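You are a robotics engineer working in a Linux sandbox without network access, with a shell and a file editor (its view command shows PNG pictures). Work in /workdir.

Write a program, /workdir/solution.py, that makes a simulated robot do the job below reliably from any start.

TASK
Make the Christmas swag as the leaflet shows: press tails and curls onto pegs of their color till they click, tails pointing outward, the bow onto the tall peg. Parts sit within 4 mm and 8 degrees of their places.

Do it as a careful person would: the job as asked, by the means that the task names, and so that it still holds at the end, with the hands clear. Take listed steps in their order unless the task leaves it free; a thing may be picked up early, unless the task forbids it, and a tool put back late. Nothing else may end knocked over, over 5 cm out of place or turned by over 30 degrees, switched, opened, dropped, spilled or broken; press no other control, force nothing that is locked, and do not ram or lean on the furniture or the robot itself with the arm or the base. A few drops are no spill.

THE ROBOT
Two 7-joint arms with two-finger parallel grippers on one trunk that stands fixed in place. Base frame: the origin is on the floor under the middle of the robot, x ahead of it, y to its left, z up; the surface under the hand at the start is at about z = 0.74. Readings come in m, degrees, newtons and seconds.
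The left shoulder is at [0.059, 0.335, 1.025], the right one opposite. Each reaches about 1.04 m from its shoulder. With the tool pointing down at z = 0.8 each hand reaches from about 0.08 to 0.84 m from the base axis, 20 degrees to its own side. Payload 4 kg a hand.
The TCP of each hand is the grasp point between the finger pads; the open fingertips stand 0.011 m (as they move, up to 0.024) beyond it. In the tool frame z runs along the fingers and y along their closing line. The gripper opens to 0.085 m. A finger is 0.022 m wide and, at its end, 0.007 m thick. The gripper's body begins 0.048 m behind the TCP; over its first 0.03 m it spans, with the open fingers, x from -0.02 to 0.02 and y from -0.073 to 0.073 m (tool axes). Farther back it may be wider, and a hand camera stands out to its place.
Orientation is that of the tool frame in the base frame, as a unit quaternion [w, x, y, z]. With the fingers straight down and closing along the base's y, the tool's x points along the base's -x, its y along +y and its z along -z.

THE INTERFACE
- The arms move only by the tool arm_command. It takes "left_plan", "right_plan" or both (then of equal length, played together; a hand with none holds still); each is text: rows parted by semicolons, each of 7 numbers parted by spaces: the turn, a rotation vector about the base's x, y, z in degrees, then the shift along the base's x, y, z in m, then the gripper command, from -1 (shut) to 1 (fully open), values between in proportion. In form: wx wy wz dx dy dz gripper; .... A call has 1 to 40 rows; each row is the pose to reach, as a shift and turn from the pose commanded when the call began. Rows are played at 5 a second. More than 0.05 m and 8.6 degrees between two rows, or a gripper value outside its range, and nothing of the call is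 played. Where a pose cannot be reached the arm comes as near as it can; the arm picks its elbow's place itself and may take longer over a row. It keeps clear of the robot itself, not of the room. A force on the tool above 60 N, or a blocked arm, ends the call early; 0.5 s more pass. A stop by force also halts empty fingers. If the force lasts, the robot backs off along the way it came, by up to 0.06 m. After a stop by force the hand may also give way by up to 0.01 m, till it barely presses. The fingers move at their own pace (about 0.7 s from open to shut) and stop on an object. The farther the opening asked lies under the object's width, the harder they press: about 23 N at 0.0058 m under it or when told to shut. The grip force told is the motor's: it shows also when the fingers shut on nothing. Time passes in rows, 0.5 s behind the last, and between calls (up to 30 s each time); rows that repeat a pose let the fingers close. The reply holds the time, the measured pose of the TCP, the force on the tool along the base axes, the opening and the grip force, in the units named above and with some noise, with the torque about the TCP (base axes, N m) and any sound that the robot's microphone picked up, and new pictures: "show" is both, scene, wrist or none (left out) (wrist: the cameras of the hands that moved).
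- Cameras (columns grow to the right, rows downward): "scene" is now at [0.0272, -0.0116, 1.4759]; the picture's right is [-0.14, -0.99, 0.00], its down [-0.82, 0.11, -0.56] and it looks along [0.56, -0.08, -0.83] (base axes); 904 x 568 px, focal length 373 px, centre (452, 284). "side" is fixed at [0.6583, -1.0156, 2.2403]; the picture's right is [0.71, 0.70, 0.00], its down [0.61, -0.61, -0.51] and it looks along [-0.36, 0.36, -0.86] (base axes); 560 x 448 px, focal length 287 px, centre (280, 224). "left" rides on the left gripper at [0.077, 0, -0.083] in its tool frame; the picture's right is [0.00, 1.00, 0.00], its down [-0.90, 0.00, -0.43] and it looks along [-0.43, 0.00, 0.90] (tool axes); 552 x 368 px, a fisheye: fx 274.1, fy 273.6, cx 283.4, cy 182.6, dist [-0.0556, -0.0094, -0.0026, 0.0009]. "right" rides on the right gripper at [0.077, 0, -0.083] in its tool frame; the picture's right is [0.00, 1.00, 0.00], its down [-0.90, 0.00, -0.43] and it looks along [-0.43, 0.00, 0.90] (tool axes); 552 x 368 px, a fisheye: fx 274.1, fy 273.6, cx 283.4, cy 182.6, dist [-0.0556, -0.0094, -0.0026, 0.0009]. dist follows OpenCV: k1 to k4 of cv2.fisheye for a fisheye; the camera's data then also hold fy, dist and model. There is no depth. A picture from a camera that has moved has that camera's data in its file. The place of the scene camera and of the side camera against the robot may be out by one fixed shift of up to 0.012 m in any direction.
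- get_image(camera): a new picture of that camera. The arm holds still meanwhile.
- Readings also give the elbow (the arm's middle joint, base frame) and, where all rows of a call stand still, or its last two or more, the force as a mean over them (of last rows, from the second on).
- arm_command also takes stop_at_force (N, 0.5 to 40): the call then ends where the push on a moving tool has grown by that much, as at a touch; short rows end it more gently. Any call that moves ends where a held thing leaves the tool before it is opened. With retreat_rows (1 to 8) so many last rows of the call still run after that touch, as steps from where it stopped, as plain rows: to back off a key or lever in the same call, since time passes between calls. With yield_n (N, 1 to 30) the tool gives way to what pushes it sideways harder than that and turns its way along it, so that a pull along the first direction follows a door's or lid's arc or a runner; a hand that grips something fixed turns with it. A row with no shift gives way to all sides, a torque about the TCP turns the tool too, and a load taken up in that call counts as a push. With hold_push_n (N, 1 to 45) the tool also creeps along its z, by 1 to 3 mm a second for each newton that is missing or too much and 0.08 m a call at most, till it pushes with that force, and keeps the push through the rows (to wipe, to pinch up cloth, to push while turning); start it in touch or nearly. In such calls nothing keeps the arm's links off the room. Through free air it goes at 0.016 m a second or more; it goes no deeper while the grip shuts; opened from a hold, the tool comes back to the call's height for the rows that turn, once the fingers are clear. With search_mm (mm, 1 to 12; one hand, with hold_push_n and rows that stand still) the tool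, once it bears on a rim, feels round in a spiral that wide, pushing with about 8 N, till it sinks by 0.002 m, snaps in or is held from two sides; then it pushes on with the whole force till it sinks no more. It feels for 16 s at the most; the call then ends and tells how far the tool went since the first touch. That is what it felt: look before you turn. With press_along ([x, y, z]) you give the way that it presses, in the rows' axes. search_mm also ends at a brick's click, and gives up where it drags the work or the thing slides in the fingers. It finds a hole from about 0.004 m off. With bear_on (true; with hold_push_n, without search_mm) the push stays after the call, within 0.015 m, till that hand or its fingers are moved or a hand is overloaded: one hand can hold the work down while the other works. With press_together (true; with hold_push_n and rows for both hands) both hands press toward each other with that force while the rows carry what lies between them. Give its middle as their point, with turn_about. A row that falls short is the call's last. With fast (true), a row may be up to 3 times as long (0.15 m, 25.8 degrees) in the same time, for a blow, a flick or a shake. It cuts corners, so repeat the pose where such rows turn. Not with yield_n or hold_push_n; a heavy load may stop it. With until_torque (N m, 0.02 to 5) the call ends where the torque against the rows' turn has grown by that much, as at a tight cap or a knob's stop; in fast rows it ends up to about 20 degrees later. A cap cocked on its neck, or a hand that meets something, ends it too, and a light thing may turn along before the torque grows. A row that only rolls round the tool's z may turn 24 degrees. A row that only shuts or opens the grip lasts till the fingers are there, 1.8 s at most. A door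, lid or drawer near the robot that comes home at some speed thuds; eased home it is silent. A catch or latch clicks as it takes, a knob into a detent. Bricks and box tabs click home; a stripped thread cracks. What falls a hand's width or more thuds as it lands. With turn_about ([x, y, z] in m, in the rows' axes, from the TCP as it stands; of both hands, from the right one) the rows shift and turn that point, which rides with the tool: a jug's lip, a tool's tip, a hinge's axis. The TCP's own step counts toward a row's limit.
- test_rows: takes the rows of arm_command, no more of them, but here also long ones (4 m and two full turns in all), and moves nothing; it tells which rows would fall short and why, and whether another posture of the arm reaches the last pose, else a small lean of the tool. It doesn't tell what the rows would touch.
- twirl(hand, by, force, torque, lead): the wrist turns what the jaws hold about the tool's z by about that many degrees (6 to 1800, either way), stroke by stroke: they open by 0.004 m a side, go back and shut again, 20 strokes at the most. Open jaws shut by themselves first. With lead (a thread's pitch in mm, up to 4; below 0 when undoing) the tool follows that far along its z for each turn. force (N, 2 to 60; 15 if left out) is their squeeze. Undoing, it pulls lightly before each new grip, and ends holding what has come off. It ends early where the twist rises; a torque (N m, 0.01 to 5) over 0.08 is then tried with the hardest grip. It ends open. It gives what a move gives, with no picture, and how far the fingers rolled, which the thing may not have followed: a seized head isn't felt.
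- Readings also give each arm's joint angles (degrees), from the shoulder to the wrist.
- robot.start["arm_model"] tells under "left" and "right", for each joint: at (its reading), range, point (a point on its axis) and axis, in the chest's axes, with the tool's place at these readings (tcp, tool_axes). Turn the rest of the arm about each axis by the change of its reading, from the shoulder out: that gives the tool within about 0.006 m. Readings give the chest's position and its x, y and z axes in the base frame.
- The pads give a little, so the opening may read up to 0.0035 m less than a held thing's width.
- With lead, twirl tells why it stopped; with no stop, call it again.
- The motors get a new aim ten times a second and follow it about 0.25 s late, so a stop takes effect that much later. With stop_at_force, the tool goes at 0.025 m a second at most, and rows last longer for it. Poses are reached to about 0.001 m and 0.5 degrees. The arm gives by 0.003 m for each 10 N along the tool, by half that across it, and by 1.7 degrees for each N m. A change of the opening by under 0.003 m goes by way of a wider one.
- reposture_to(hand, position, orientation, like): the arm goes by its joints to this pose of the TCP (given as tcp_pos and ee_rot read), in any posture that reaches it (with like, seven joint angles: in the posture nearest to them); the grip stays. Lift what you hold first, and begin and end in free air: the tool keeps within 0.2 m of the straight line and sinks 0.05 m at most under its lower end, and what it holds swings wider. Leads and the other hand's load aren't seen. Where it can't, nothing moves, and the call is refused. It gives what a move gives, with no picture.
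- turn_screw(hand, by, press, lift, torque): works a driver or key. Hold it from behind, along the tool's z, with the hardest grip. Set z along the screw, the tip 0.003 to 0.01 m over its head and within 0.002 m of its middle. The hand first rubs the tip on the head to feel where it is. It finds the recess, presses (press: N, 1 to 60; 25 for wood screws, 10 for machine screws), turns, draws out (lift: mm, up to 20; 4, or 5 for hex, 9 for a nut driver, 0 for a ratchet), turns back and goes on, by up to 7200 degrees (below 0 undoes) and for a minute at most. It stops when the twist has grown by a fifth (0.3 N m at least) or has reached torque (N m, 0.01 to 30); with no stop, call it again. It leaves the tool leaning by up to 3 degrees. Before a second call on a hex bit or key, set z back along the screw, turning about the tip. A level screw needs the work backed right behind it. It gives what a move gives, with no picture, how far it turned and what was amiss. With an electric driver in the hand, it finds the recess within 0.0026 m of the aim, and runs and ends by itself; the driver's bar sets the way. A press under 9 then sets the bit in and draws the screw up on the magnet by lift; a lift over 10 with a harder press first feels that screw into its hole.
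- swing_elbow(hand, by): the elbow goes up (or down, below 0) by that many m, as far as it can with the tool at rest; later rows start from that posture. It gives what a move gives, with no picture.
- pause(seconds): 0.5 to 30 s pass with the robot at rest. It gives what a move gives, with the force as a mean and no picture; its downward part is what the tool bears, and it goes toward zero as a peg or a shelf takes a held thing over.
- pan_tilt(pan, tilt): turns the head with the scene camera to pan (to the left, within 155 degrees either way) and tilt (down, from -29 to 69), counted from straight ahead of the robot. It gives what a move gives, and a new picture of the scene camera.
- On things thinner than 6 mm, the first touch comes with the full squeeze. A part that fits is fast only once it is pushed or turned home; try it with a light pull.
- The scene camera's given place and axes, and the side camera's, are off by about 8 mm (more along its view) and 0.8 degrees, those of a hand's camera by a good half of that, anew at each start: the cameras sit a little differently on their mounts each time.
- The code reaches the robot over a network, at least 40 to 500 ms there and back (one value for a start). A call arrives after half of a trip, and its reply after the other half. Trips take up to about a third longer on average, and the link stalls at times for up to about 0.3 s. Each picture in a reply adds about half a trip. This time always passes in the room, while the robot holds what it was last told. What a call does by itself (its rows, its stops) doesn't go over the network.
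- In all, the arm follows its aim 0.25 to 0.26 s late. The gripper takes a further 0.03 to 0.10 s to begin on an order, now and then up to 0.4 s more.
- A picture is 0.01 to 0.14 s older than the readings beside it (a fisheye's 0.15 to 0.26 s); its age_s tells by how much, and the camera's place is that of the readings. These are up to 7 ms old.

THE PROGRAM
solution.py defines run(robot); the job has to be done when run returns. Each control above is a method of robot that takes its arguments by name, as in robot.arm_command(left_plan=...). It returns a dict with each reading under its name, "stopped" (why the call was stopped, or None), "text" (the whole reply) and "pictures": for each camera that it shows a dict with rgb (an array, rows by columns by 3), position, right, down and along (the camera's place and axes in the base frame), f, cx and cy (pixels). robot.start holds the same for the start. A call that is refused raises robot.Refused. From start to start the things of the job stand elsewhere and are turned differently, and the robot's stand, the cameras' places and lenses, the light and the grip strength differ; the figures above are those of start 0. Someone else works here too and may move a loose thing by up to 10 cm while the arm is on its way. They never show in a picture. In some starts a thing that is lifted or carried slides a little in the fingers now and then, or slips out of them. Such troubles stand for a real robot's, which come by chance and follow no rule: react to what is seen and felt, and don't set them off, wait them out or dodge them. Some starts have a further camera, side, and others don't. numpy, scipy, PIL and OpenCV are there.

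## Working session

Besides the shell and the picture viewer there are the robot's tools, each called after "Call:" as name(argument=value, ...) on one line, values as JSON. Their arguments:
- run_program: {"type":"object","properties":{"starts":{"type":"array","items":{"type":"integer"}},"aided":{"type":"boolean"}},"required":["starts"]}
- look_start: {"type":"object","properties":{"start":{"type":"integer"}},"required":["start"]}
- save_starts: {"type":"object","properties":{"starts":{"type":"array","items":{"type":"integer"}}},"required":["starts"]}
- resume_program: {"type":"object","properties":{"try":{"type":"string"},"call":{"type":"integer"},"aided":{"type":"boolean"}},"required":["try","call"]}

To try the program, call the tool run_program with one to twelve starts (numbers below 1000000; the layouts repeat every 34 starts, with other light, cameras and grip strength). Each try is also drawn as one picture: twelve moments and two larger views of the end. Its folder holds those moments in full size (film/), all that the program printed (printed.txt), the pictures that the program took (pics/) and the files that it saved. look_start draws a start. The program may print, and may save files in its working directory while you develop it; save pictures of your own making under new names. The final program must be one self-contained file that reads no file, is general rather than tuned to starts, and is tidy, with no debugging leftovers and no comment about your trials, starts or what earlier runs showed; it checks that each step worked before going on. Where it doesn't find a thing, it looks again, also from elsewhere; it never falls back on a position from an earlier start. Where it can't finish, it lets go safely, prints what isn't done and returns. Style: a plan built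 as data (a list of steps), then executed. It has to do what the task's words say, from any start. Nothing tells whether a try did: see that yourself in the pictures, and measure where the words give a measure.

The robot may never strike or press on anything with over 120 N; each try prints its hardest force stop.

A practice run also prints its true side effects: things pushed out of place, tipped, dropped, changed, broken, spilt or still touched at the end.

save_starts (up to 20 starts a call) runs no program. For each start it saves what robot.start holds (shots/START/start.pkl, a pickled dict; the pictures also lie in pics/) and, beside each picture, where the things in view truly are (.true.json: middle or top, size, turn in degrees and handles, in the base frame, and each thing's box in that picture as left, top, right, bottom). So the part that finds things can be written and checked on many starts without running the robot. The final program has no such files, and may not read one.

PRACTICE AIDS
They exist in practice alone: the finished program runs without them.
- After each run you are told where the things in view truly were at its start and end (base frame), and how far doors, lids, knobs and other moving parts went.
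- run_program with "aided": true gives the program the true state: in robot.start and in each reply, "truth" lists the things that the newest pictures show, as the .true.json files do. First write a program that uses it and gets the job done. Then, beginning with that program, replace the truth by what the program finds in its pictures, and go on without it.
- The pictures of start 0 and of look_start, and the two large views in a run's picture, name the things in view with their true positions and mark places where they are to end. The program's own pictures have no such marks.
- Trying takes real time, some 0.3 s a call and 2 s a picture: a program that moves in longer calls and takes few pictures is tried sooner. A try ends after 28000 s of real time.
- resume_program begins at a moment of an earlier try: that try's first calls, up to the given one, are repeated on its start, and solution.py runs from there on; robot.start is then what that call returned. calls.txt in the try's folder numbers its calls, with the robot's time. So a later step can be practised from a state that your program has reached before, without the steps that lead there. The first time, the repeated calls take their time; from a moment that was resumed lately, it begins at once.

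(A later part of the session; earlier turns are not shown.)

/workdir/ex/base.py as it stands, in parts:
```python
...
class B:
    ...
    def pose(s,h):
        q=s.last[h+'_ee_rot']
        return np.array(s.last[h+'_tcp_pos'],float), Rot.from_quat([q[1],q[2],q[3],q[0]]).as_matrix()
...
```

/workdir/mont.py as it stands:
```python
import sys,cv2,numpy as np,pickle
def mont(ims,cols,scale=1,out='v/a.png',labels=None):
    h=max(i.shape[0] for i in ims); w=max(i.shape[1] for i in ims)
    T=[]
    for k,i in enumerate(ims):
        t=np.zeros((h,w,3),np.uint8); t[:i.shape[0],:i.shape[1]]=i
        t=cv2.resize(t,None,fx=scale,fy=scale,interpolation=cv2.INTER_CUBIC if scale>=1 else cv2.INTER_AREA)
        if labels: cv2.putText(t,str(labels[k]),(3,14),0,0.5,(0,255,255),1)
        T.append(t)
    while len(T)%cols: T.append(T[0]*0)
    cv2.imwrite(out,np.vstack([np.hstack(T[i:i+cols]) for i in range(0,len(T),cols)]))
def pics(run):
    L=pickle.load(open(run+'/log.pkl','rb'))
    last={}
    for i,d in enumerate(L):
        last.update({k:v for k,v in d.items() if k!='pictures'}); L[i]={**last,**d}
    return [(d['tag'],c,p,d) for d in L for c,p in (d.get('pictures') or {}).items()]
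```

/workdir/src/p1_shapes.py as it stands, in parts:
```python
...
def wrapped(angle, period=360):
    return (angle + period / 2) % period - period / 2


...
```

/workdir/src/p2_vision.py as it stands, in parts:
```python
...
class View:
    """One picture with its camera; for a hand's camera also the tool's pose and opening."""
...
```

```bash
cd /workdir; cut -c1-220 runs/009_start1/printed.txt | head -90; python3 -c "
import pickle
s=pickle.load(open('shots/0/start.pkl','rb'))
print(s.keys()); print(s['arm_model']); print({k:(v if k!='rgb' else v.shape) for k,v in s['pictures']['left'].items()})
"
```

```text
bow down -147.5 [0.7224, -0.372, 0.8311] [-0.2, 0.3, -0.6] stopped in row 11 (right hand): the force on the tool changed by as much as was asked; the commanded pose now lies on the row's line, as far along as the tool go
  shut [0.722, -0.3721, 0.8396] 0.0223 [0.3, -0.4, 0.1]
  up 0.0223 [-0.3, 0.2, 0.6]
bow down -57.5 [0.723, -0.3725, 0.8331] [0.4, 0.3, 1.7] stopped in row 9 (right hand): the force on the tool changed by as much as was asked; the commanded pose now lies on the row's line, as far along as the tool got
  shut [0.7221, -0.3725, 0.8409] 0.03 [0.5, 0.7, 1.2]
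  up 0.03 [-0.1, 0.5, -0.8]
striped (220, 0) off 0 err [172.3 282.6] z 0.759 yaw -2.0 -88.30000000000001 tilt 2 w 0.0003
SHORT  ['right hand out of reach, approached as far as the arm can: row 8 (row 8: joint 4 at its end (1 is at the shoulder); short by 0.015 m and 0.0 degrees)']
SHORT hover2 ['right hand out of reach, approached as far as the arm can: row 1 (row 1: joint 4 at its end (1 is at the shoulder); short by 0.014 m and 0.0 degrees)']
    0.7944:-0,-0,-0 0.7934:-1,-1,-0 0.7924:-1,-1,1 0.7910:-0,0,1 0.7903:-0,-0,-1 0.7892:0,-0,-1 0.7883:0,-0,-2 0.7871:-0,0,0 0.7863:0,0,0 0.7851:0,1,0 0.7842:0,1,1 0.7833:-0,-0,1 0.7820:0,0,1 0.7811:0,0,1 0.7801:-1,0,-0 
    (array([ 0.36 , -0.465,  0.759]), -2.0, 2)
SHORT after ['right hand out of reach, approached as far as the arm can: row 1 (row 1: joint 4 at its end (1 is at the shoulder); short by 0.011 m and 1.0 degrees)']
    (array([ 0.36 , -0.465,  0.759]), -2.0, 2) ([0.482, 0.053, 0.763], -88.0)
striped (-47, -94.4) off 3 err [ 1.  -0.7] z 0.781 yaw -168.0 -168.3 tilt 0 w 0.0161
    0.7943:-1,-0,-0 0.7945:0,-0,1 0.7934:-0,0,-0 0.7925:-1,-0,1 0.7924:0,-0,2 0.7910:-2,-1,3 0.7906:-2,1,2 0.7903:-2,0,5 0.7868:-0,-1,-0 0.7861:-0,0,-0 0.7848:0,-1,0 0.7839:-1,-0,0 0.7828:-1,0,-0 0.7822:-0,1,1 0.7811:-1,
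    (array([0.348, 0.074, 0.765]), -169.0, 0)
    (array([0.348, 0.074, 0.765]), -169.0, 0) ([0.486, 0.052, 0.763], -88.0)
dotted (-170, 123.3) off 2 err [ 0.3 -0.1] z 0.782 yaw -12.0 -8.0 tilt 1 w 0.016
    0.7939:-1,-1,1 0.7936:-1,-1,0 0.7929:-2,1,1 0.7919:-1,0,1 0.7907:-2,1,2 0.7904:-3,-0,3 0.7901:-3,0,4 0.7897:-4,0,6 0.7868:-2,1,3 0.7857:-1,-2,2 0.7849:-2,-0,2 0.7839:-2,-0,3 0.7831:-1,0,3 0.7822:-2,-0,4 0.7817:-2,-0,
    (array([0.649, 0.204, 0.766]), -12.0, 1)
    (array([0.648, 0.204, 0.765]), -12.0, 0) ([0.487, 0.053, 0.763], -88.0)
dotted (-170, -123.3) off 4.5 err [-2.  -1.3] z 0.765 yaw -174.0 192.0 tilt 0 w 0.0157
    0.7972:-3,2,16 0.7972:-4,4,19 0.7972:-3,4,22 0.7972:-4,2,24 0.7972:-4,3,29
    (array([0.319, 0.199, 0.765]), -174.0, 0)
    (array([0.319, 0.199, 0.765]), -174.0, 0) ([0.49, 0.051, 0.763], -88.0)
jute (-55, 0) off 0 err [-0.4 -0.5] z 0.803 yaw 92.0 92.0 tilt 1 w 0.052
    0.8360:0,0,-0 0.8349:0,-1,-0 0.8339:0,0,-0 0.8326:-0,0,0 0.8318:1,-0,-0 0.8307:1,-1,0 0.8297:-0,-0,0 0.8290:2,-0,-1 0.8279:1,-1,0 0.8267:-0,1,0 0.8258:0,0,1 0.8247:0,-0,0 0.8237:0,-0,0SNAP 0.8237:-0,1,2 0.8237:-1,1,4
    (array([0.487, 0.094, 0.787]), 91.0, 0)
    (array([0.487, 0.094, 0.787]), 91.0, 0) ([0.489, 0.052, 0.763], -88.0)
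jute (95, 0) off 3 err [-0.2 -0.4] z 0.803 yaw -178.0 91.99999999999999 tilt 0 w 0.0522
    0.8354:-1,0,-0 0.8345:0,0,0 0.8343:0,-0,3 0.8343:0,-1,4 0.8343:0,-1,4 0.8342:0,0,6 0.8342:0,-0,7 0.8341:-1,1,9 0.8341:0,0,10 0.8341:-1,1,12 0.8341:-1,2,13 0.8340:-1,1,15 0.8340:-2,2,16 0.8340:-3,3,18 0.8340:-3,2,20 0
    (array([ 0.498, -0.062,  0.798]), -178.0, 4)
    (array([0.487, 0.094, 0.787]), 91.0, 0) ([0.489, 0.052, 0.763], -88.0)
jute (20, 0) off 4.5 err [ 0.2 -0.5] z 0.803 yaw -88.0 92.0 tilt 1 w 0.0518
    0.8359:1,-1,-0 0.8349:-1,0,1 0.8347:0,1,-0 0.8346:-0,-0,2 0.8346:-0,0,5 0.8345:-1,1,7 0.8343:-2,1,8 0.8343:-1,1,8 0.8342:-1,2,10 0.8342:-2,1,13 0.8342:-1,1,15 0.8341:-1,2,17 0.8341:-1,1,17 0.8341:-2,2,19 0.8340:-3,3,
    (array([0.496, 0.015, 0.798]), -87.0, 3)
    (array([ 0.526, -0.027,  0.77 ]), -155.0, 85) ([0.489, 0.052, 0.763], -88.0)
dict_keys(['stopped', 'text', 'clock', 'left_tcp_pos', 'left_ee_rot', 'left_contact_force', 'left_ft_torque', 'left_grip_width', 'left_gripper_force', 'left_joint angles', 'left_elbow', 'right_tcp_pos', 'right_ee_rot', 'right_contact_force', 'right_ft_torque', 'right_grip_width', 'right_gripper_force', 'right_joint angles', 'right_elbow', 'chest position', 'chest axes', 'head pan, tilt', 'pictures', 'arm_model'])
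{'left': {'at': [-6.65, 26.38, -36.89, 78.95, 15.73, 79.76, 149.88], 'range': [[-175.0, 175.0], [-126.0, 126.0], [-175.0, 175.0], [2.0, 145.0], [-175.0, 175.0], [-117.0, 117.0], [-175.0, 175.0]], 'point': [[0.06, 0.33, -0.1284], [0.0594, 0.3353, 0.0], [0.1515, 0.3525, 0.1885], [0.2415, 0.3578, 0.3786], [0.4161, 0.2494, 0.3435], [0.5062, 0.197, 0.3247], [0.5063, 0.1968, 0.1572]], 'axis': [[0.0, 0.0, -1.0], [-0.1158, 0.9933, 0.0], [0.4413, 0.0514, 0.8959], [0.4416, 0.8567, -0.2667], [0.8513, -0.4939, -0.177], [0.5019, 0.865, 0.0001], [0.0007, -0.0003, -1.0]], 'slides': [False, False, False, False, False, False, False], 'tcp': [0.5064, 0.1967, 0.0152], 'tool_axes': [[-1.0, 0.0, -0.0007], [0.0, 1.0, -0.0003], [0.0007, -0.0003, -1.0]]}, 'right': {'at': [-15.36, 30.36, -51.37, 81.63, 23.69, 79.25, 143.47], 'range': [[-175.0, 175.0], [-126.0, 126.0], [-175.0, 175.0], [2.0, 145.0], [-175.0, 175.0], [-117.0, 117.0], [-175.0, 175.0]], 'point': [[0.06, -0.33, -0.1284], [0.0586, -0.3352, 0.0], [0.1594, -0.3695, 0.1815], [0.2589, -0.3927, 0.3656], [0.4203, -0.2659, 0.3292], [0.5039, -0.2038, 0.3094], [0.5038, -0.2036, 0.142]], 'axis': [[0.0, 0.0, 1.0], [0.2648, 0.9643, 0.0], [-0.4873, 0.1339, -0.8629], [-0.4846, 0.7806, 0.3948], [-0.7896, -0.5846, 0.1866], [-0.595, 0.8037, 0.0001], [0.0001, -0.0001, 1.0]], 'slides': [False, False, False, False, False, False, False], 'tcp': [0.5038, -0.2036, -0.0001], 'tool_axes': [[-1.0, 0.0003, 0.0001], [0.0003, 1.0, 0.0001], [-0.0001, 0.0001, -1.0]]}}
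{'position': array([0.4294, 0.1966, 1.1231]), 'right': array([ 5.e-04,  1.e+00, -3.e-04]), 'down': array([ 9.023e-01, -3.000e-04,  4.312e-01]), 'along': array([ 4.312e-01, -6.000e-04, -9.023e-01]), 'f': 274.1, 'cx': 283.4, 'cy': 182.6, 'fy': 273.6, 'dist': array([-0.0556, -0.0094, -0.0026,  0.0009]), 'model': 'fisheye', 'age_s': 0.229, 'rgb': (368, 552, 3)}
```

```bash
cd /workdir; cat > t7.py <<'E'
from t3 import *
P=pics('runs/009_start1')
print([(i,p[0]) for i,p in enumerate(P)])
mont([P[i][2]['rgb'][...,::-1] for i in (2,3,15,21,30,36)],3,1,'v/a.png')
E
python3 t7.py; cut -c1-900 runs/010_start1/printed.txt
```

```text
[(0, 'bow'), (1, 'bow'), (2, 'bow'), (3, 'bow'), (4, 'bow'), (5, 'bow'), (6, 'bow'), (7, 'bow'), (8, 'bow'), (9, 'bow'), (10, 'hover'), (11, 'hover2'), (12, 'in'), (13, 'after'), (14, ''), (15, 'hover'), (16, 'hover2'), (17, 'in'), (18, 'after'), (19, ''), (20, 'hover'), (21, 'hover2'), (22, 'in'), (23, 'after'), (24, ''), (25, 'hover'), (26, 'hover2'), (27, 'in'), (28, 'after'), (29, ''), (30, 'hover'), (31, 'hover2'), (32, 'in'), (33, 'after'), (34, ''), (35, 'hover'), (36, 'hover2'), (37, 'in'), (38, 'after'), (39, ''), (40, 'hover'), (41, 'hover2'), (42, 'in'), (43, 'after'), (44, '')]
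{'stopped': None, 'text': 'left hand would fall short: row 5 (row 5: joint 4 at its end (1 is at the shoulder); short by 0.196 m and 87.0 degrees; no clear posture reaches the last pose from here)', 'left hand would fall short': 'row 5 (row 5: joint 4 at its end (1 is at the shoulder); short by 0.196 m and 87.0 degrees; no clear posture reaches the last pose from here)', 'truth': [{'name': 'wire tree frame', 'centre': [0.482, 0.053, 0.763], 'size': [0.497, 0.305, 0.048], 'yaw': -88.0, 'tilt': 0, 'foot_top_z': [0.739, 0.787]}, {'name': 'dotted ribbon tails', 'centre': [0.278, 0.39, 0.757], 'size': [0.102, 0.127, 0.034], 'yaw': 1.0, 'tilt': 0, 'foot_top_z': [0.74, 0.774]}, {'name': 'dotted ribbon tails', 'centre': [0.246, 0.573, 0.757], 'size': [0.102, 0.127, 0.034], 'yaw': 70.0, 'tilt': 0, 'foot_top_z': [0.74, 0.774]}, {'name': 'dotted ribbon tails', 'centre': [0.408, 0.415, 0.757], 'size
SHORT bow ['right hand out of reach, approached as far as the arm can: row 4 (row 4: joint 4 at its end (1 is at the shoulder); short by 0.014 m and 0.0 degrees)']
{'stopped': None, 'text': 'right hand would fall short: row 4, 5 (row 4: joint 6, 7 at its end (1 is at the shoulder); short by 0.001 m and 32.0 degrees; no clear posture reaches the last pose from here)', 'right hand would fall short': 'row 4, 5 (row 4: joint 6, 7 at its end (1 is at the shoulder); short by 0.001 m and 32.0 degrees; no clear posture reaches the last pose from here)', 'truth': [{'name': 'wire tree frame', 'centre': [0.482, 0.053, 0.763], 'size': [0.497, 0.305, 0.048], 'yaw': -88.0, 'tilt': 0, 'foot_top_z': [0.739, 0.787]}, {'name': 'dotted ribbon tails', 'centre': [0.278, 0.39, 0.757], 'size': [0.102, 0.127, 0.034], 'yaw': 1.0, 'tilt': 0, 'foot_top_z': [0.74, 0.774]}, {'name': 'dotted ribbon tails', 'centre':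 [0.246, 0.573, 0.757], 'size': [0.102, 0.127, 0.034], 'yaw': 70.0, 'tilt': 0, 'foot_top_z': [0.74, 0.774]}, {'name': 'dotted ribbon tails', 'centre': [0.408, 0.415,
```

View /workdir/v/a.png

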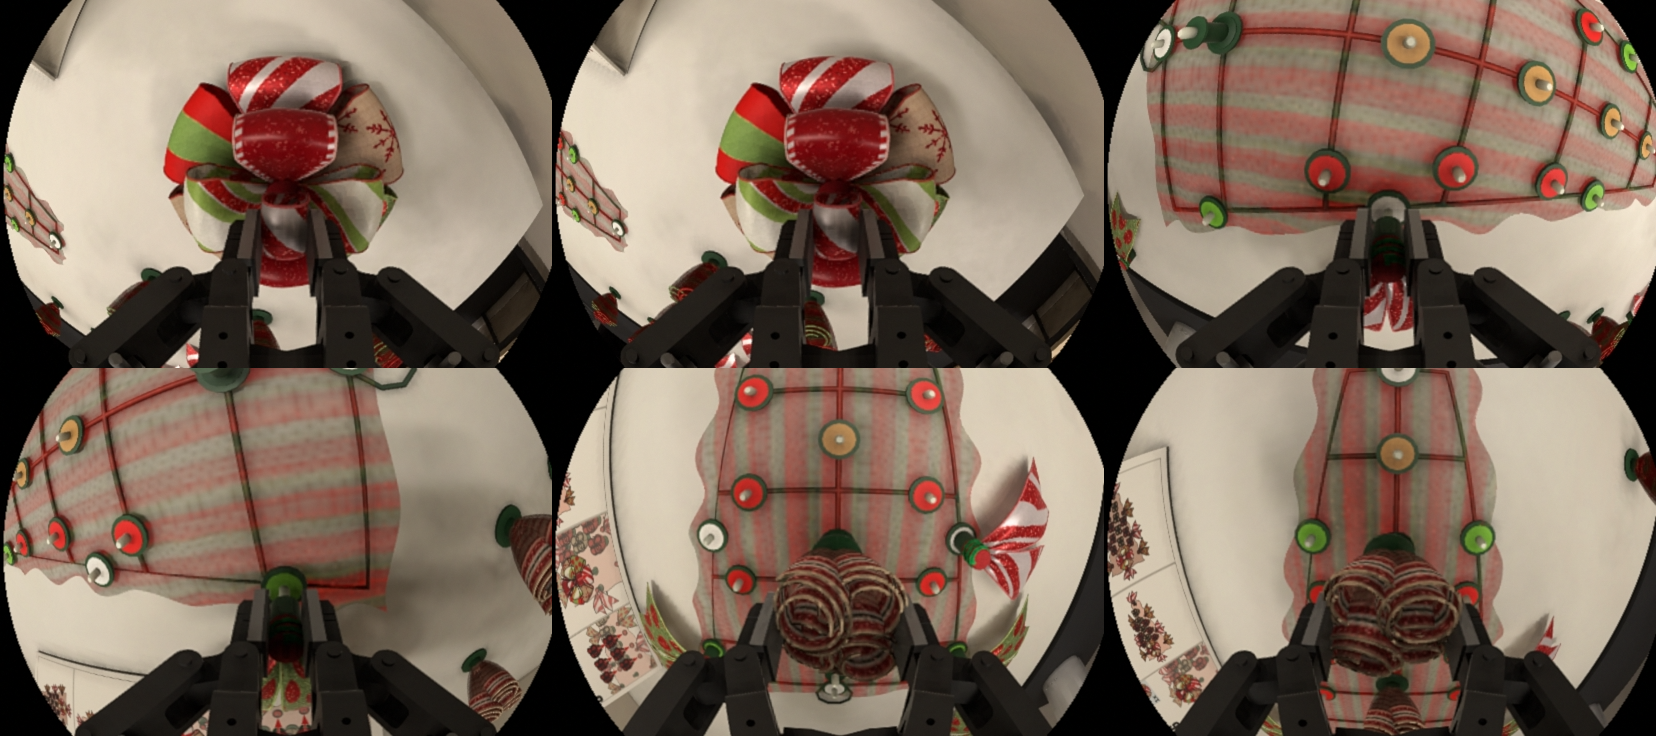

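```bash
cd /workdir; cat > t8.py <<'E'
from t3 import *
import glob
rows=[]
for f in sorted(glob.glob('runs/*/log.pkl')):
    for d in pickle.load(open(f,'rb')):
        for h,s in(('left',1),('right',-1)):
            if h+'_tcp_pos' not in d or h+'_elbow' not in d: continue
            q=d[h+'_ee_rot'];R=Rotation.from_quat([*q[1:],q[0]]).as_matrix();p=np.array(d[h+'_tcp_pos']);S=np.array([0.059,s*0.335,1.025])
            w=p-0.31*R[:,2]-S;r=np.linalg.norm(w);al=w/r;up=np.array([0,0,1])-al*al[2];up/=np.linalg.norm(up);out=s*np.cross(up,al)
            e=np.array(d[h+'_elbow'])-S;sw=np.degrees(np.arctan2(e@out,e@up))
            y,l,_=Rotation.from_matrix(R@np.diag([-1,1,-1])).as_euler('ZYX',degrees=True)
            J=d[h+'_joint angles'];rel=s*(y-np.degrees(np.arctan2(w[1],w[0])));rel=180-J[6]+wrapped(rel-180+J[6])
            rows.append((s,r,rel,l,sw,e@out,*J))
A=np.unique(np.round(np.array(rows),2),axis=0);pickle.dump(A,open('elbow.pkl','wb'))
for lo in range(-30,390,30):
    for s in(1,-1):
        B=A[(A[:,2]>=lo)&(A[:,2]<lo+30)&(A[:,0]==s)]
        if len(B): print(lo,s,len(B),'swivel',np.percentile(B[:,4],[0,50,100]).round(),'out',np.percentile(B[:,5],[0,50,100]).round(2),'J7-(180-rel)',np.percentile(B[:,12]-180+B[:,2],[0,50,100]).round(),'J5',B[:,10].min().round(),B[:,10].max().round())
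E
python3 t8.py
```

```text
-30 1 30 swivel [15. 25. 26.] out [0.07 0.11 0.11] J7-(180-rel) [-24. -19. -12.] J5 12.0 24.0
-30 -1 44 swivel [ 10.  23. 104.] out [0.03 0.11 0.26] J7-(180-rel) [-88. -57.  -6.] J5 7.0 104.0
0 1 47 swivel [19. 53. 54.] out [0.07 0.19 0.19] J7-(180-rel) [-40. -39. -13.] J5 16.0 60.0
0 -1 23 swivel [12. 26. 96.] out [0.06 0.1  0.25] J7-(180-rel) [-87. -38. -12.] J5 13.0 102.0
30 1 11 swivel [21. 38. 44.] out [0.05 0.12 0.16] J7-(180-rel) [-33. -23.  -8.] J5 22.0 42.0
30 -1 43 swivel [12. 26. 40.] out [0.04 0.1  0.19] J7-(180-rel) [-99. -21.  -1.] J5 -5.0 106.0
60 1 81 swivel [-2. -1.  8.] out [-0.01  0.    0.04] J7-(180-rel) [-9.  2.  3.] J5 -0.0 10.0
60 -1 91 swivel [-1. -1. 34.] out [0.   0.   0.12] J7-(180-rel) [-40.   2.   2.] J5 -0.0 75.0
90 1 5 swivel [ 8. 20. 33.] out [0.03 0.08 0.13] J7-(180-rel) [-17. -15.  -5.] J5 7.0 21.0
90 -1 31 swivel [ 6. 24. 26.] out [0.03 0.1  0.1 ] J7-(180-rel) [-23. -20.  -5.] J5 3.0 30.0
120 1 94 swivel [12. 36. 39.] out [0.06 0.14 0.15] J7-(180-rel) [-34. -28.  10.] J5 -12.0 42.0
120 -1 43 swivel [ 2. 23. 49.] out [0.   0.01 0.12] J7-(180-rel) [-21.  -0.   5.] J5 -8.0 19.0
150 1 15 swivel [-3.  9. 19.] out [-0.01  0.04  0.09] J7-(180-rel) [-20. -13.   8.] J5 -8.0 25.0
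150 -1 14 swivel [-12.  -3.   3.] out [-0.06 -0.02  0.02] J7-(180-rel) [ 3.  9. 33.] J5 -32.0 -2.0
180 1 27 swivel [-5.  5. 13.] out [-0.02  0.03  0.06] J7-(180-rel) [-19.  -7.   9.] J5 -9.0 22.0
180 -1 18 swivel [-18.  -5.   0.] out [-0.07 -0.03  0.  ] J7-(180-rel) [-11.   9.  27.] J5 -32.0 14.0
210 1 56 swivel [-13.  -4.  13.] out [-0.05 -0.02  0.07] J7-(180-rel) [-26.   9.  16.] J5 -29.0 26.0
210 -1 39 swivel [-20.   3.  26.] out [-0.08  0.01  0.03] J7-(180-rel) [-2. -1. 24.] J5 -28.0 3.0
240 1 2 swivel [-18. -12.  -6.] out [-0.09 -0.06 -0.03] J7-(180-rel) [-8.  8. 23.] J5 -19.0 15.0
240 -1 2 swivel [-16. -10.  -4.] out [-0.07 -0.04 -0.02] J7-(180-rel) [4. 5. 6.] J5 -5.0 0.0
270 1 3 swivel [-18.  -9.  -9.] out [-0.09 -0.05 -0.05] J7-(180-rel) [12. 13. 24.] J5 -20.0 -10.0
270 -1 3 swivel [-16. -13.  -8.] out [-0.08 -0.07 -0.04] J7-(180-rel) [11. 17. 21.] J5 -17.0 -8.0
300 1 22 swivel [-42. -19.  -5.] out [-0.2  -0.09 -0.02] J7-(180-rel) [ 6. 20. 37.] J5 -30.0 -1.0
300 -1 12 swivel [-31. -24.  -8.] out [-0.13 -0.07  0.  ] J7-(180-rel) [ 2. 16. 36.] J5 -46.0 -5.0
330 1 12 swivel [-39. -16.   5.] out [-0.19 -0.08  0.03] J7-(180-rel) [-6. 24. 48.] J5 -41.0 6.0
330 -1 12 swivel [-34. -13.  -8.] out [-0.17 -0.07 -0.04] J7-(180-rel) [12. 34. 43.] J5 -38.0 -9.0
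360 1 5 swivel [-43. -39. -18.] out [-0.2  -0.19 -0.1 ] J7-(180-rel) [27. 48. 51.] J5 -44.0 -24.0
360 -1 4 swivel [-37. -30. -19.] out [-0.18 -0.15 -0.1 ] J7-(180-rel) [27. 40. 46.] J5 -40.0 -23.0
```

```bash
cd /workdir; cat > t7.py <<'E'
from t3 import *
ims=[]
for r in ('010_start1','008_start5','008_start13','008_start21'):
    P=pics('runs/'+r)
    ims+= [p[2]['rgb'][...,::-1] for p in P if p[1]=='scene'][:1]
mont(ims,2,0.8,'v/a.png')
E
python3 t7.py
```

```text
(no output)
```

View /workdir/v/a.png

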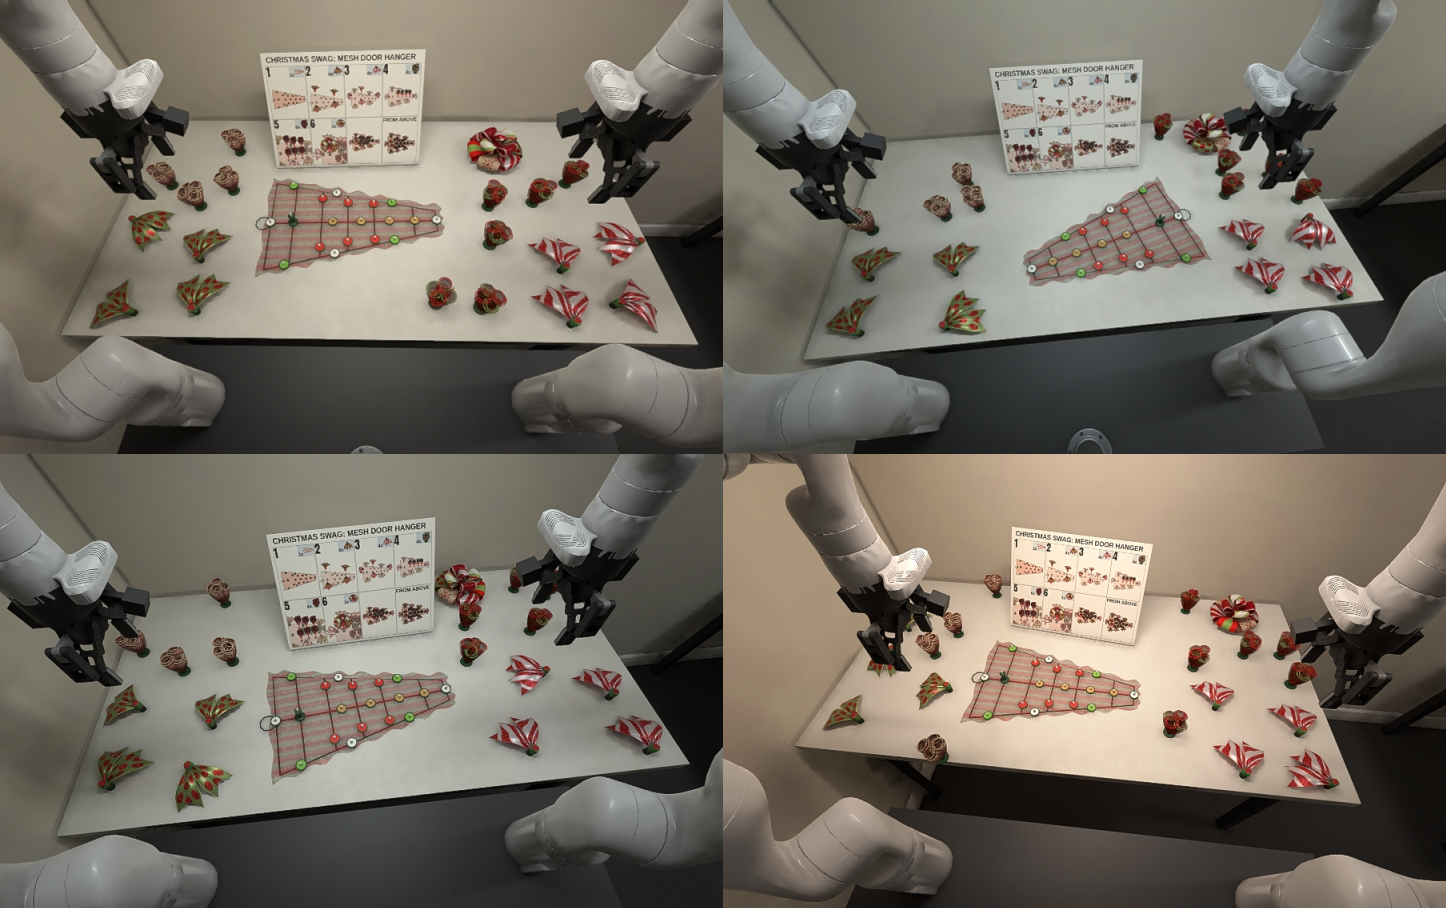

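```bash
cd /workdir; ls runs/009_start1 runs/009_start1/pics | head -30; head -12 runs/009_start1/calls.txt | cut -c1-200; python3 -c "
import pickle,numpy as np
np.set_printoptions(suppress=True,precision=4,linewidth=150)
for f in('cal8.pkl','cal10.pkl'):
    for k,v in pickle.load(open(f,'rb')).items(): print(k,v)
L=pickle.load(open('runs/009_start1/log.pkl','rb'))
S=set()
for d in L:
    for l in d['text'].split('\n'):
        if not l.startswith(('left_','right_','chest','head ','clock','truth')): S.add(l[:260])
print(*sorted(S),sep='\n')
print([ (k,v) for k,v in L[20].items() if k not in('truth','pictures','text')])
"
```

```text
runs/009_start1:
calls.txt
film
film.png
log.pkl
pics
printed.txt
solution.py

runs/009_start1/pics:
000_left.json
000_left.png
000_right.json
000_right.png
000_scene.json
000_scene.png
000_side.json
000_side.png
004_right.json
004_right.png
005_right.json
005_right.png
008_right.json
008_right.png
009_right.json
009_right.png
014_right.json
014_right.png
017_right.json
017_right.png
1 3.4 s arm_command
2 8.2 s arm_command
3 9.7 s arm_command
4 12.4 s arm_command
5 13.7 s arm_command
6 15.9 s arm_command
7 17.4 s arm_command
8 18.8 s arm_command
9 21.0 s arm_command
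10 22.3 s arm_command
11 23.7 s arm_command
12 27.1 s arm_command
(1, 'left') [-0.0041 -0.0024 -0.0017 -0.0011  0.0176 -0.0254  0.4827  0.0394 -1.5205  0.749 ]
(1, 'right') [-0.0009  0.0007 -0.0026 -0.0147  0.0071 -0.0041  0.4835  0.039  -1.5416  0.7472]
(5, 'left') [-0.0009  0.0017 -0.0068  0.0013  0.0089  0.0082  0.4104 -0.1037  1.8546  0.7481]
(5, 'right') [ 0.0048 -0.001  -0.0001 -0.0019 -0.0022  0.0103  0.4099 -0.1034  1.8499  0.7482]
(13, 'left') [ 0.      0.0047 -0.008  -0.0011  0.0068  0.004   0.413  -0.0348 -1.4737  0.7487]
(13, 'right') [-0.0005  0.0015  0.0033 -0.0011  0.0028  0.0018  0.4124 -0.0359 -1.4735  0.7471]
(21, 'left') [-0.0009  0.0019  0.0018 -0.0033  0.0046 -0.0051  0.532   0.1355 -1.6082  0.7484]
(21, 'right') [-0.0038 -0.0024 -0.0053 -0.0012 -0.0054  0.0102  0.5328  0.1361 -1.6188  0.7471]
left [-0.002  -0.003  -0.0005 -0.0016  0.0072 -0.004   0.4823  0.0392 -1.5434  0.7479]
right [-0.0018  0.0016 -0.0026 -0.0115  0.0101 -0.0038  0.4831  0.0391 -1.5414  0.7471]
heard: snap
left joints allow a turn about the tool's z of: [160.0, -250.0]
left joints allow a turn about the tool's z of: [170.0, -250.0]
left joints allow a turn about the tool's z of: [170.0, -270.0]
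left joints allow a turn about the tool's z of: [170.0, -280.0]
left joints allow a turn about the tool's z of: [180.0, -260.0]
left joints allow a turn about the tool's z of: [180.0, -280.0]
left joints allow a turn about the tool's z of: [210.0, -240.0]
left joints allow a turn about the tool's z of: [230.0, -170.0]
left joints allow a turn about the tool's z of: [240.0, -180.0]
left joints allow a turn about the tool's z of: [250.0, -190.0]
left joints allow a turn about the tool's z of: [260.0, -190.0]
left joints allow a turn about the tool's z of: [260.0, -220.0]
left joints allow a turn about the tool's z of: [280.0, -210.0]
left joints allow a turn about the tool's z of: [290.0, -140.0]
left joints allow a turn about the tool's z of: [320.0, -110.0]
left joints allow a turn about the tool's z of: [360.0, -10.0]
left joints allow a turn about the tool's z of: [360.0, -20.0]
left joints allow a turn about the tool's z of: [360.0, -80.0]
left joints allow a turn about the tool's z of: [40.0, -360.0]
left joints allow a turn about the tool's z of: [80.0, -260.0]
left joints allow a turn about the tool's z of: [90.0, -350.0]
right hand out of reach, approached as far as the arm can: row 1 (row 1: joint 4 at its end (1 is at the shoulder); short by 0.011 m and 1.0 degrees)
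right hand out of reach, approached as far as the arm can: row 1 (row 1: joint 4 at its end (1 is at the shoulder); short by 0.014 m and 0.0 degrees)
right hand out of reach, approached as far as the arm can: row 8 (row 8: joint 4 at its end (1 is at the shoulder); short by 0.015 m and 0.0 degrees)
right joints allow a turn about the tool's z of: [100.0, -330.0]
right joints allow a turn about the tool's z of: [100.0, -340.0]
right joints allow a turn about the tool's z of: [170.0, -270.0]
right joints allow a turn about the tool's z of: [180.0, -250.0]
right joints allow a turn about the tool's z of: [180.0, -260.0]
right joints allow a turn about the tool's z of: [180.0, -270.0]
right joints allow a turn about the tool's z of: [190.0, -310.0]
right joints allow a turn about the tool's z of: [200.0, -270.0]
right joints allow a turn about the tool's z of: [220.0, -280.0]
right joints allow a turn about the tool's z of: [230.0, -110.0]
right joints allow a turn about the tool's z of: [230.0, -120.0]
right joints allow a turn about the tool's z of: [230.0, -150.0]
right joints allow a turn about the tool's z of: [280.0, -60.0]
right joints allow a turn about the tool's z of: [300.0, -160.0]
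right joints allow a turn about the tool's z of: [320.0, -60.0]
right joints allow a turn about the tool's z of: [330.0, -150.0]
right joints allow a turn about the tool's z of: [90.0, -360.0]
stopped in row 11 (right hand): the force on the tool changed by as much as was asked; the commanded pose now lies on the row's line, as far along as the tool got
stopped in row 4 (left hand): the force on the tool passed its limit at 60 N (the readings are from after the stop); the commanded pose is now the measured one
stopped in row 6 (right hand): the held thing left the tool; the commanded pose is now the measured one
stopped in row 9 (right hand): the force on the tool changed by as much as was asked; the commanded pose now lies on the row's line, as far along as the tool got
stops so far: 1, the hardest at 60 N
taken
[('stopped', None), ('clock', 42.2), ('left_tcp_pos', [0.3593, 0.3395, 1.0799]), ('left_ee_rot', [0.0, -0.707, 0.708, 0.0]), ('left_contact_force', [0.2, 0.5, -0.2]), ('left_mean force', [0.22, 0.0, -0.05]), ('left_ft_torque', [0.0, -0.01, 0.0]), ('left_grip_width', 0.0852), ('left_gripper_force', 0.1), ('left_joint angles', [-53.1, -0.1, -50.1, 100.3, -0.1, 79.8, 93.1]), ('left_elbow', [0.0483, 0.3287, 1.4492]), ('right_tcp_pos', [0.7233, -0.3724, 0.8694]), ('right_ee_rot', [-0.004, 0.483, 0.876, -0.001]), ('right_contact_force', [-0.5, -0.1, -0.3]), ('right_mean force', [0.21, -0.15, -0.01]), ('right_ft_torque', [0.02, -0.03, 0.01]), ('right_grip_width', 0.0601), ('right_gripper_force', 0.0), ('right_joint angles', [-9.8, 60.1, -19.2, 42.7, 16.7, 79.6, 119.0]), ('right_elbow', [0.4175, -0.3944, 1.2383]), ("right joints allow a turn about the tool's z of", [320.0, -60.0]), ('chest position', [0.0001, -0.0, 1.0249]), ('chest axes', [[1.0, 0.0, 0.0], [0.0, 1.0, 0.0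], [0.0, 0.0, 1.0]]), ('head pan, tilt', [0.7, 57.9]), ('tag', 'bow')]
```

```bash
cd /workdir
python3 -c "
import pickle,numpy as np
for s in range(34):
    d=pickle.load(open(f'shots/{s}/start.pkl','rb'))
    print(s,*[np.round(d[h+'_joint angles']).astype(int).tolist() for h in('left','right')],np.round(d['left_tcp_pos'],2),np.round(d['left_elbow'],2),np.round(d['right_tcp_pos'],2),d['left_ee_rot'] if d['left_ee_rot']!=[0,0,1,0] else '')
" | awk 'NR%1==0' | cut -c1-170 | grep -v "^$" | head -34
```

```text
0 [-7, 26, -37, 79, 16, 80, 150] [-15, 30, -51, 82, 24, 79, 144] [0.51 0.2  1.04] [0.24 0.36 1.4 ] [ 0.5  -0.2   1.02] 
1 [-40, 24, -68, 86, 23, 84, 152] [-2, 32, -40, 75, 20, 80, 142] [0.46 0.29 1.07] [0.18 0.45 1.41] [ 0.52 -0.15  1.02] 
2 [-7, 20, -27, 81, 9, 82, 160] [16, 22, -23, 77, 8, 83, 142] [0.49 0.24 1.07] [0.2  0.35 1.42] [ 0.45 -0.1   1.07] 
3 [-7, 20, -27, 82, 9, 80, 160] [12, 20, -25, 80, 9, 82, 143] [0.49 0.24 1.06] [0.2  0.35 1.42] [ 0.45 -0.11  1.07] 
4 [-18, 26, -44, 90, 19, 72, 151] [-2, 33, -41, 77, 21, 78, 142] [0.49 0.24 1.  ] [0.23 0.39 1.41] [ 0.52 -0.15  1.01] 
5 [15, 22, -24, 77, 9, 83, 142] [-47, 38, -88, 92, 38, 88, 137] [0.45 0.1  1.07] [0.21 0.3  1.42] [ 0.45 -0.3   1.04] 
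6 [139, -45, 82, 87, 45, 98, 128] [-15, 31, -50, 85, 24, 75, 143] [0.47 0.27 1.07] [0.29 0.52 1.33] [ 0.5 -0.2  1. ] [0.001, 0.0, 1.0, 0.0]
7 [30, 31, 68, 84, -29, 84, -142] [22, 23, -17, 75, 6, 83, 142] [0.51 0.41 1.04] [0.26 0.23 1.38] [ 0.45 -0.08  1.06] [0.001, 0.0, 1.0, 0.0]
8 [-3, 21, -24, 81, 9, 79, 158] [-17, 31, -50, 89, 25, 72, 143] [0.5  0.22 1.05] [0.21 0.34 1.42] [ 0.5  -0.22  0.98] 
9 [5, 18, -30, 83, 9, 82, 145] [-9, 33, -47, 81, 24, 76, 141] [0.44 0.14 1.07] [0.19 0.32 1.42] [ 0.51 -0.17  1.  ] 
10 [32, 30, 62, 78, -27, 87, -151] [44, 18, 0, 80, 0, 82, 136] [0.53 0.37 1.06] [0.25 0.22 1.38] [ 0.38 -0.02  1.07] 
11 [-5, 28, -38, 78, 17, 80, 148] [-22, 33, -62, 82, 29, 82, 140] [0.51 0.18 1.03] [0.25 0.36 1.4 ] [ 0.5  -0.21  1.03] 
12 [15, 27, 48, 76, -20, 86, -149] [47, 26, -2, 85, 1, 69, 131] [0.52 0.44 1.06] [0.25 0.29 1.4 ] [0.38 0.02 0.98] 
13 [1, 31, -32, 79, 16, 75, 146] [-7, 18, -44, 84, 13, 83, 143] [0.52 0.16 1.  ] [0.27 0.33 1.39] [ 0.43 -0.16  1.08] 
14 [-15, 32, -52, 83, 25, 78, 142] [-11, 30, -48, 77, 22, 83, 144] [0.51 0.2  1.01] [0.27 0.39 1.39] [ 0.51 -0.19  1.05] 
15 [24, 29, 64, 78, -26, 89, -142] [14, 36, -26, 68, 16, 79, 141] [0.51 0.44 1.07] [0.26 0.25 1.39] [ 0.54 -0.08  1.  ] 
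16 [37, 32, 67, 84, -29, 83, -150] [18, 22, -21, 78, 8, 82, 141] [0.52 0.35 1.03] [0.24 0.2  1.38] [ 0.45 -0.09  1.06] [0.001, 0.001, 1.0, 0.0]
17 [-11, 30, -43, 86, 21, 72, 145] [-14, 15, -47, 87, 11, 82, 147] [0.51 0.2  0.99] [0.26 0.37 1.39] [ 0.42 -0.19  1.08] [0.001, 0.0, 1.0, 0.0]
18 [-1, 34, -38, 80, 21, 73, 142] [-37, 37, -80, 88, 36, 86, 136] [0.52 0.15 0.98] [0.29 0.34 1.38] [ 0.47 -0.27  1.04] 
19 [-27, 27, -59, 85, 23, 81, 148] [-4, 31, -41, 78, 20, 78, 143] [0.48 0.25 1.05] [0.22 0.42 1.4 ] [ 0.52 -0.16  1.02] 
20 [-7, 21, -29, 82, 10, 79, 158] [13, 22, -26, 78, 10, 83, 141] [0.49 0.23 1.05] [0.21 0.36 1.42] [ 0.45 -0.1   1.07] 
21 [-42, 27, -71, 90, 26, 82, 149] [7, 34, -31, 73, 17, 78, 142] [0.46 0.29 1.05] [0.19 0.46 1.4 ] [ 0.53 -0.11  1.  ] 
22 [121, -41, 75, 93, 40, 98, 135] [10, 20, -28, 80, 10, 82, 142] [0.43 0.34 1.08] [0.21 0.56 1.34] [ 0.45 -0.11  1.07] [0.001, 0.0, 1.0, 0.0]
23 [137, -47, 82, 92, 46, 94, 126] [7, 34, -32, 71, 17, 80, 142] [0.47 0.27 1.04] [0.29 0.53 1.32] [ 0.53 -0.11  1.01] 
24 [-25, 42, -72, 88, 40, 79, 130] [-2, 20, -40, 84, 13, 80, 142] [0.5  0.21 0.98] [0.3  0.46 1.34] [ 0.44 -0.14  1.06] 
25 [2, 34, -37, 76, 20, 77, 142] [-33, 35, -76, 84, 34, 86, 138] [0.53 0.13 1.  ] [0.29 0.33 1.38] [ 0.48 -0.25  1.05] [0.0, -0.001, 1.0, 0.0]
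26 [37, 29, 63, 90, -26, 77, -150] [35, 17, -9, 88, 3, 75, 135] [0.5  0.36 1.01] [0.23 0.21 1.39] [ 0.37 -0.04  1.04] 
27 [26, 28, 42, 89, -19, 71, -160] [-2, 34, -40, 78, 22, 76, 141] [0.52 0.34 0.98] [0.24 0.25 1.4 ] [ 0.52 -0.14  0.99] 
28 [-30, 37, -73, 86, 36, 83, 135] [2, 32, -33, 80, 18, 73, 144] [0.49 0.24 1.02] [0.27 0.46 1.36] [ 0.52 -0.15  0.98] 
29 [5, 18, -30, 84, 9, 80, 145] [-35, 39, -63, 84, 35, 78, 150] [0.44 0.14 1.06] [0.19 0.32 1.43] [ 0.53 -0.33  0.99] 
30 [140, -45, 82, 85, 45, 99, 128] [7, 20, -31, 80, 10, 83, 142] [0.48 0.26 1.07] [0.29 0.51 1.33] [ 0.44 -0.12  1.07] 
31 [-6, 15, -37, 87, 9, 81, 148] [-38, 33, -78, 84, 32, 89, 141] [0.42 0.18 1.07] [0.16 0.35 1.43] [ 0.47 -0.27  1.07] 
32 [-12, 27, -39, 88, 17, 72, 150] [-13, 33, -52, 80, 26, 79, 140] [0.5  0.22 1.  ] [0.24 0.38 1.4 ] [ 0.51 -0.18  1.01] 
33 [-1, 17, -34, 88, 9, 78, 146] [-30, 34, -68, 88, 31, 80, 140] [0.43 0.16 1.06] [0.17 0.34 1.43] [ 0.48 -0.25  1.02] 
```

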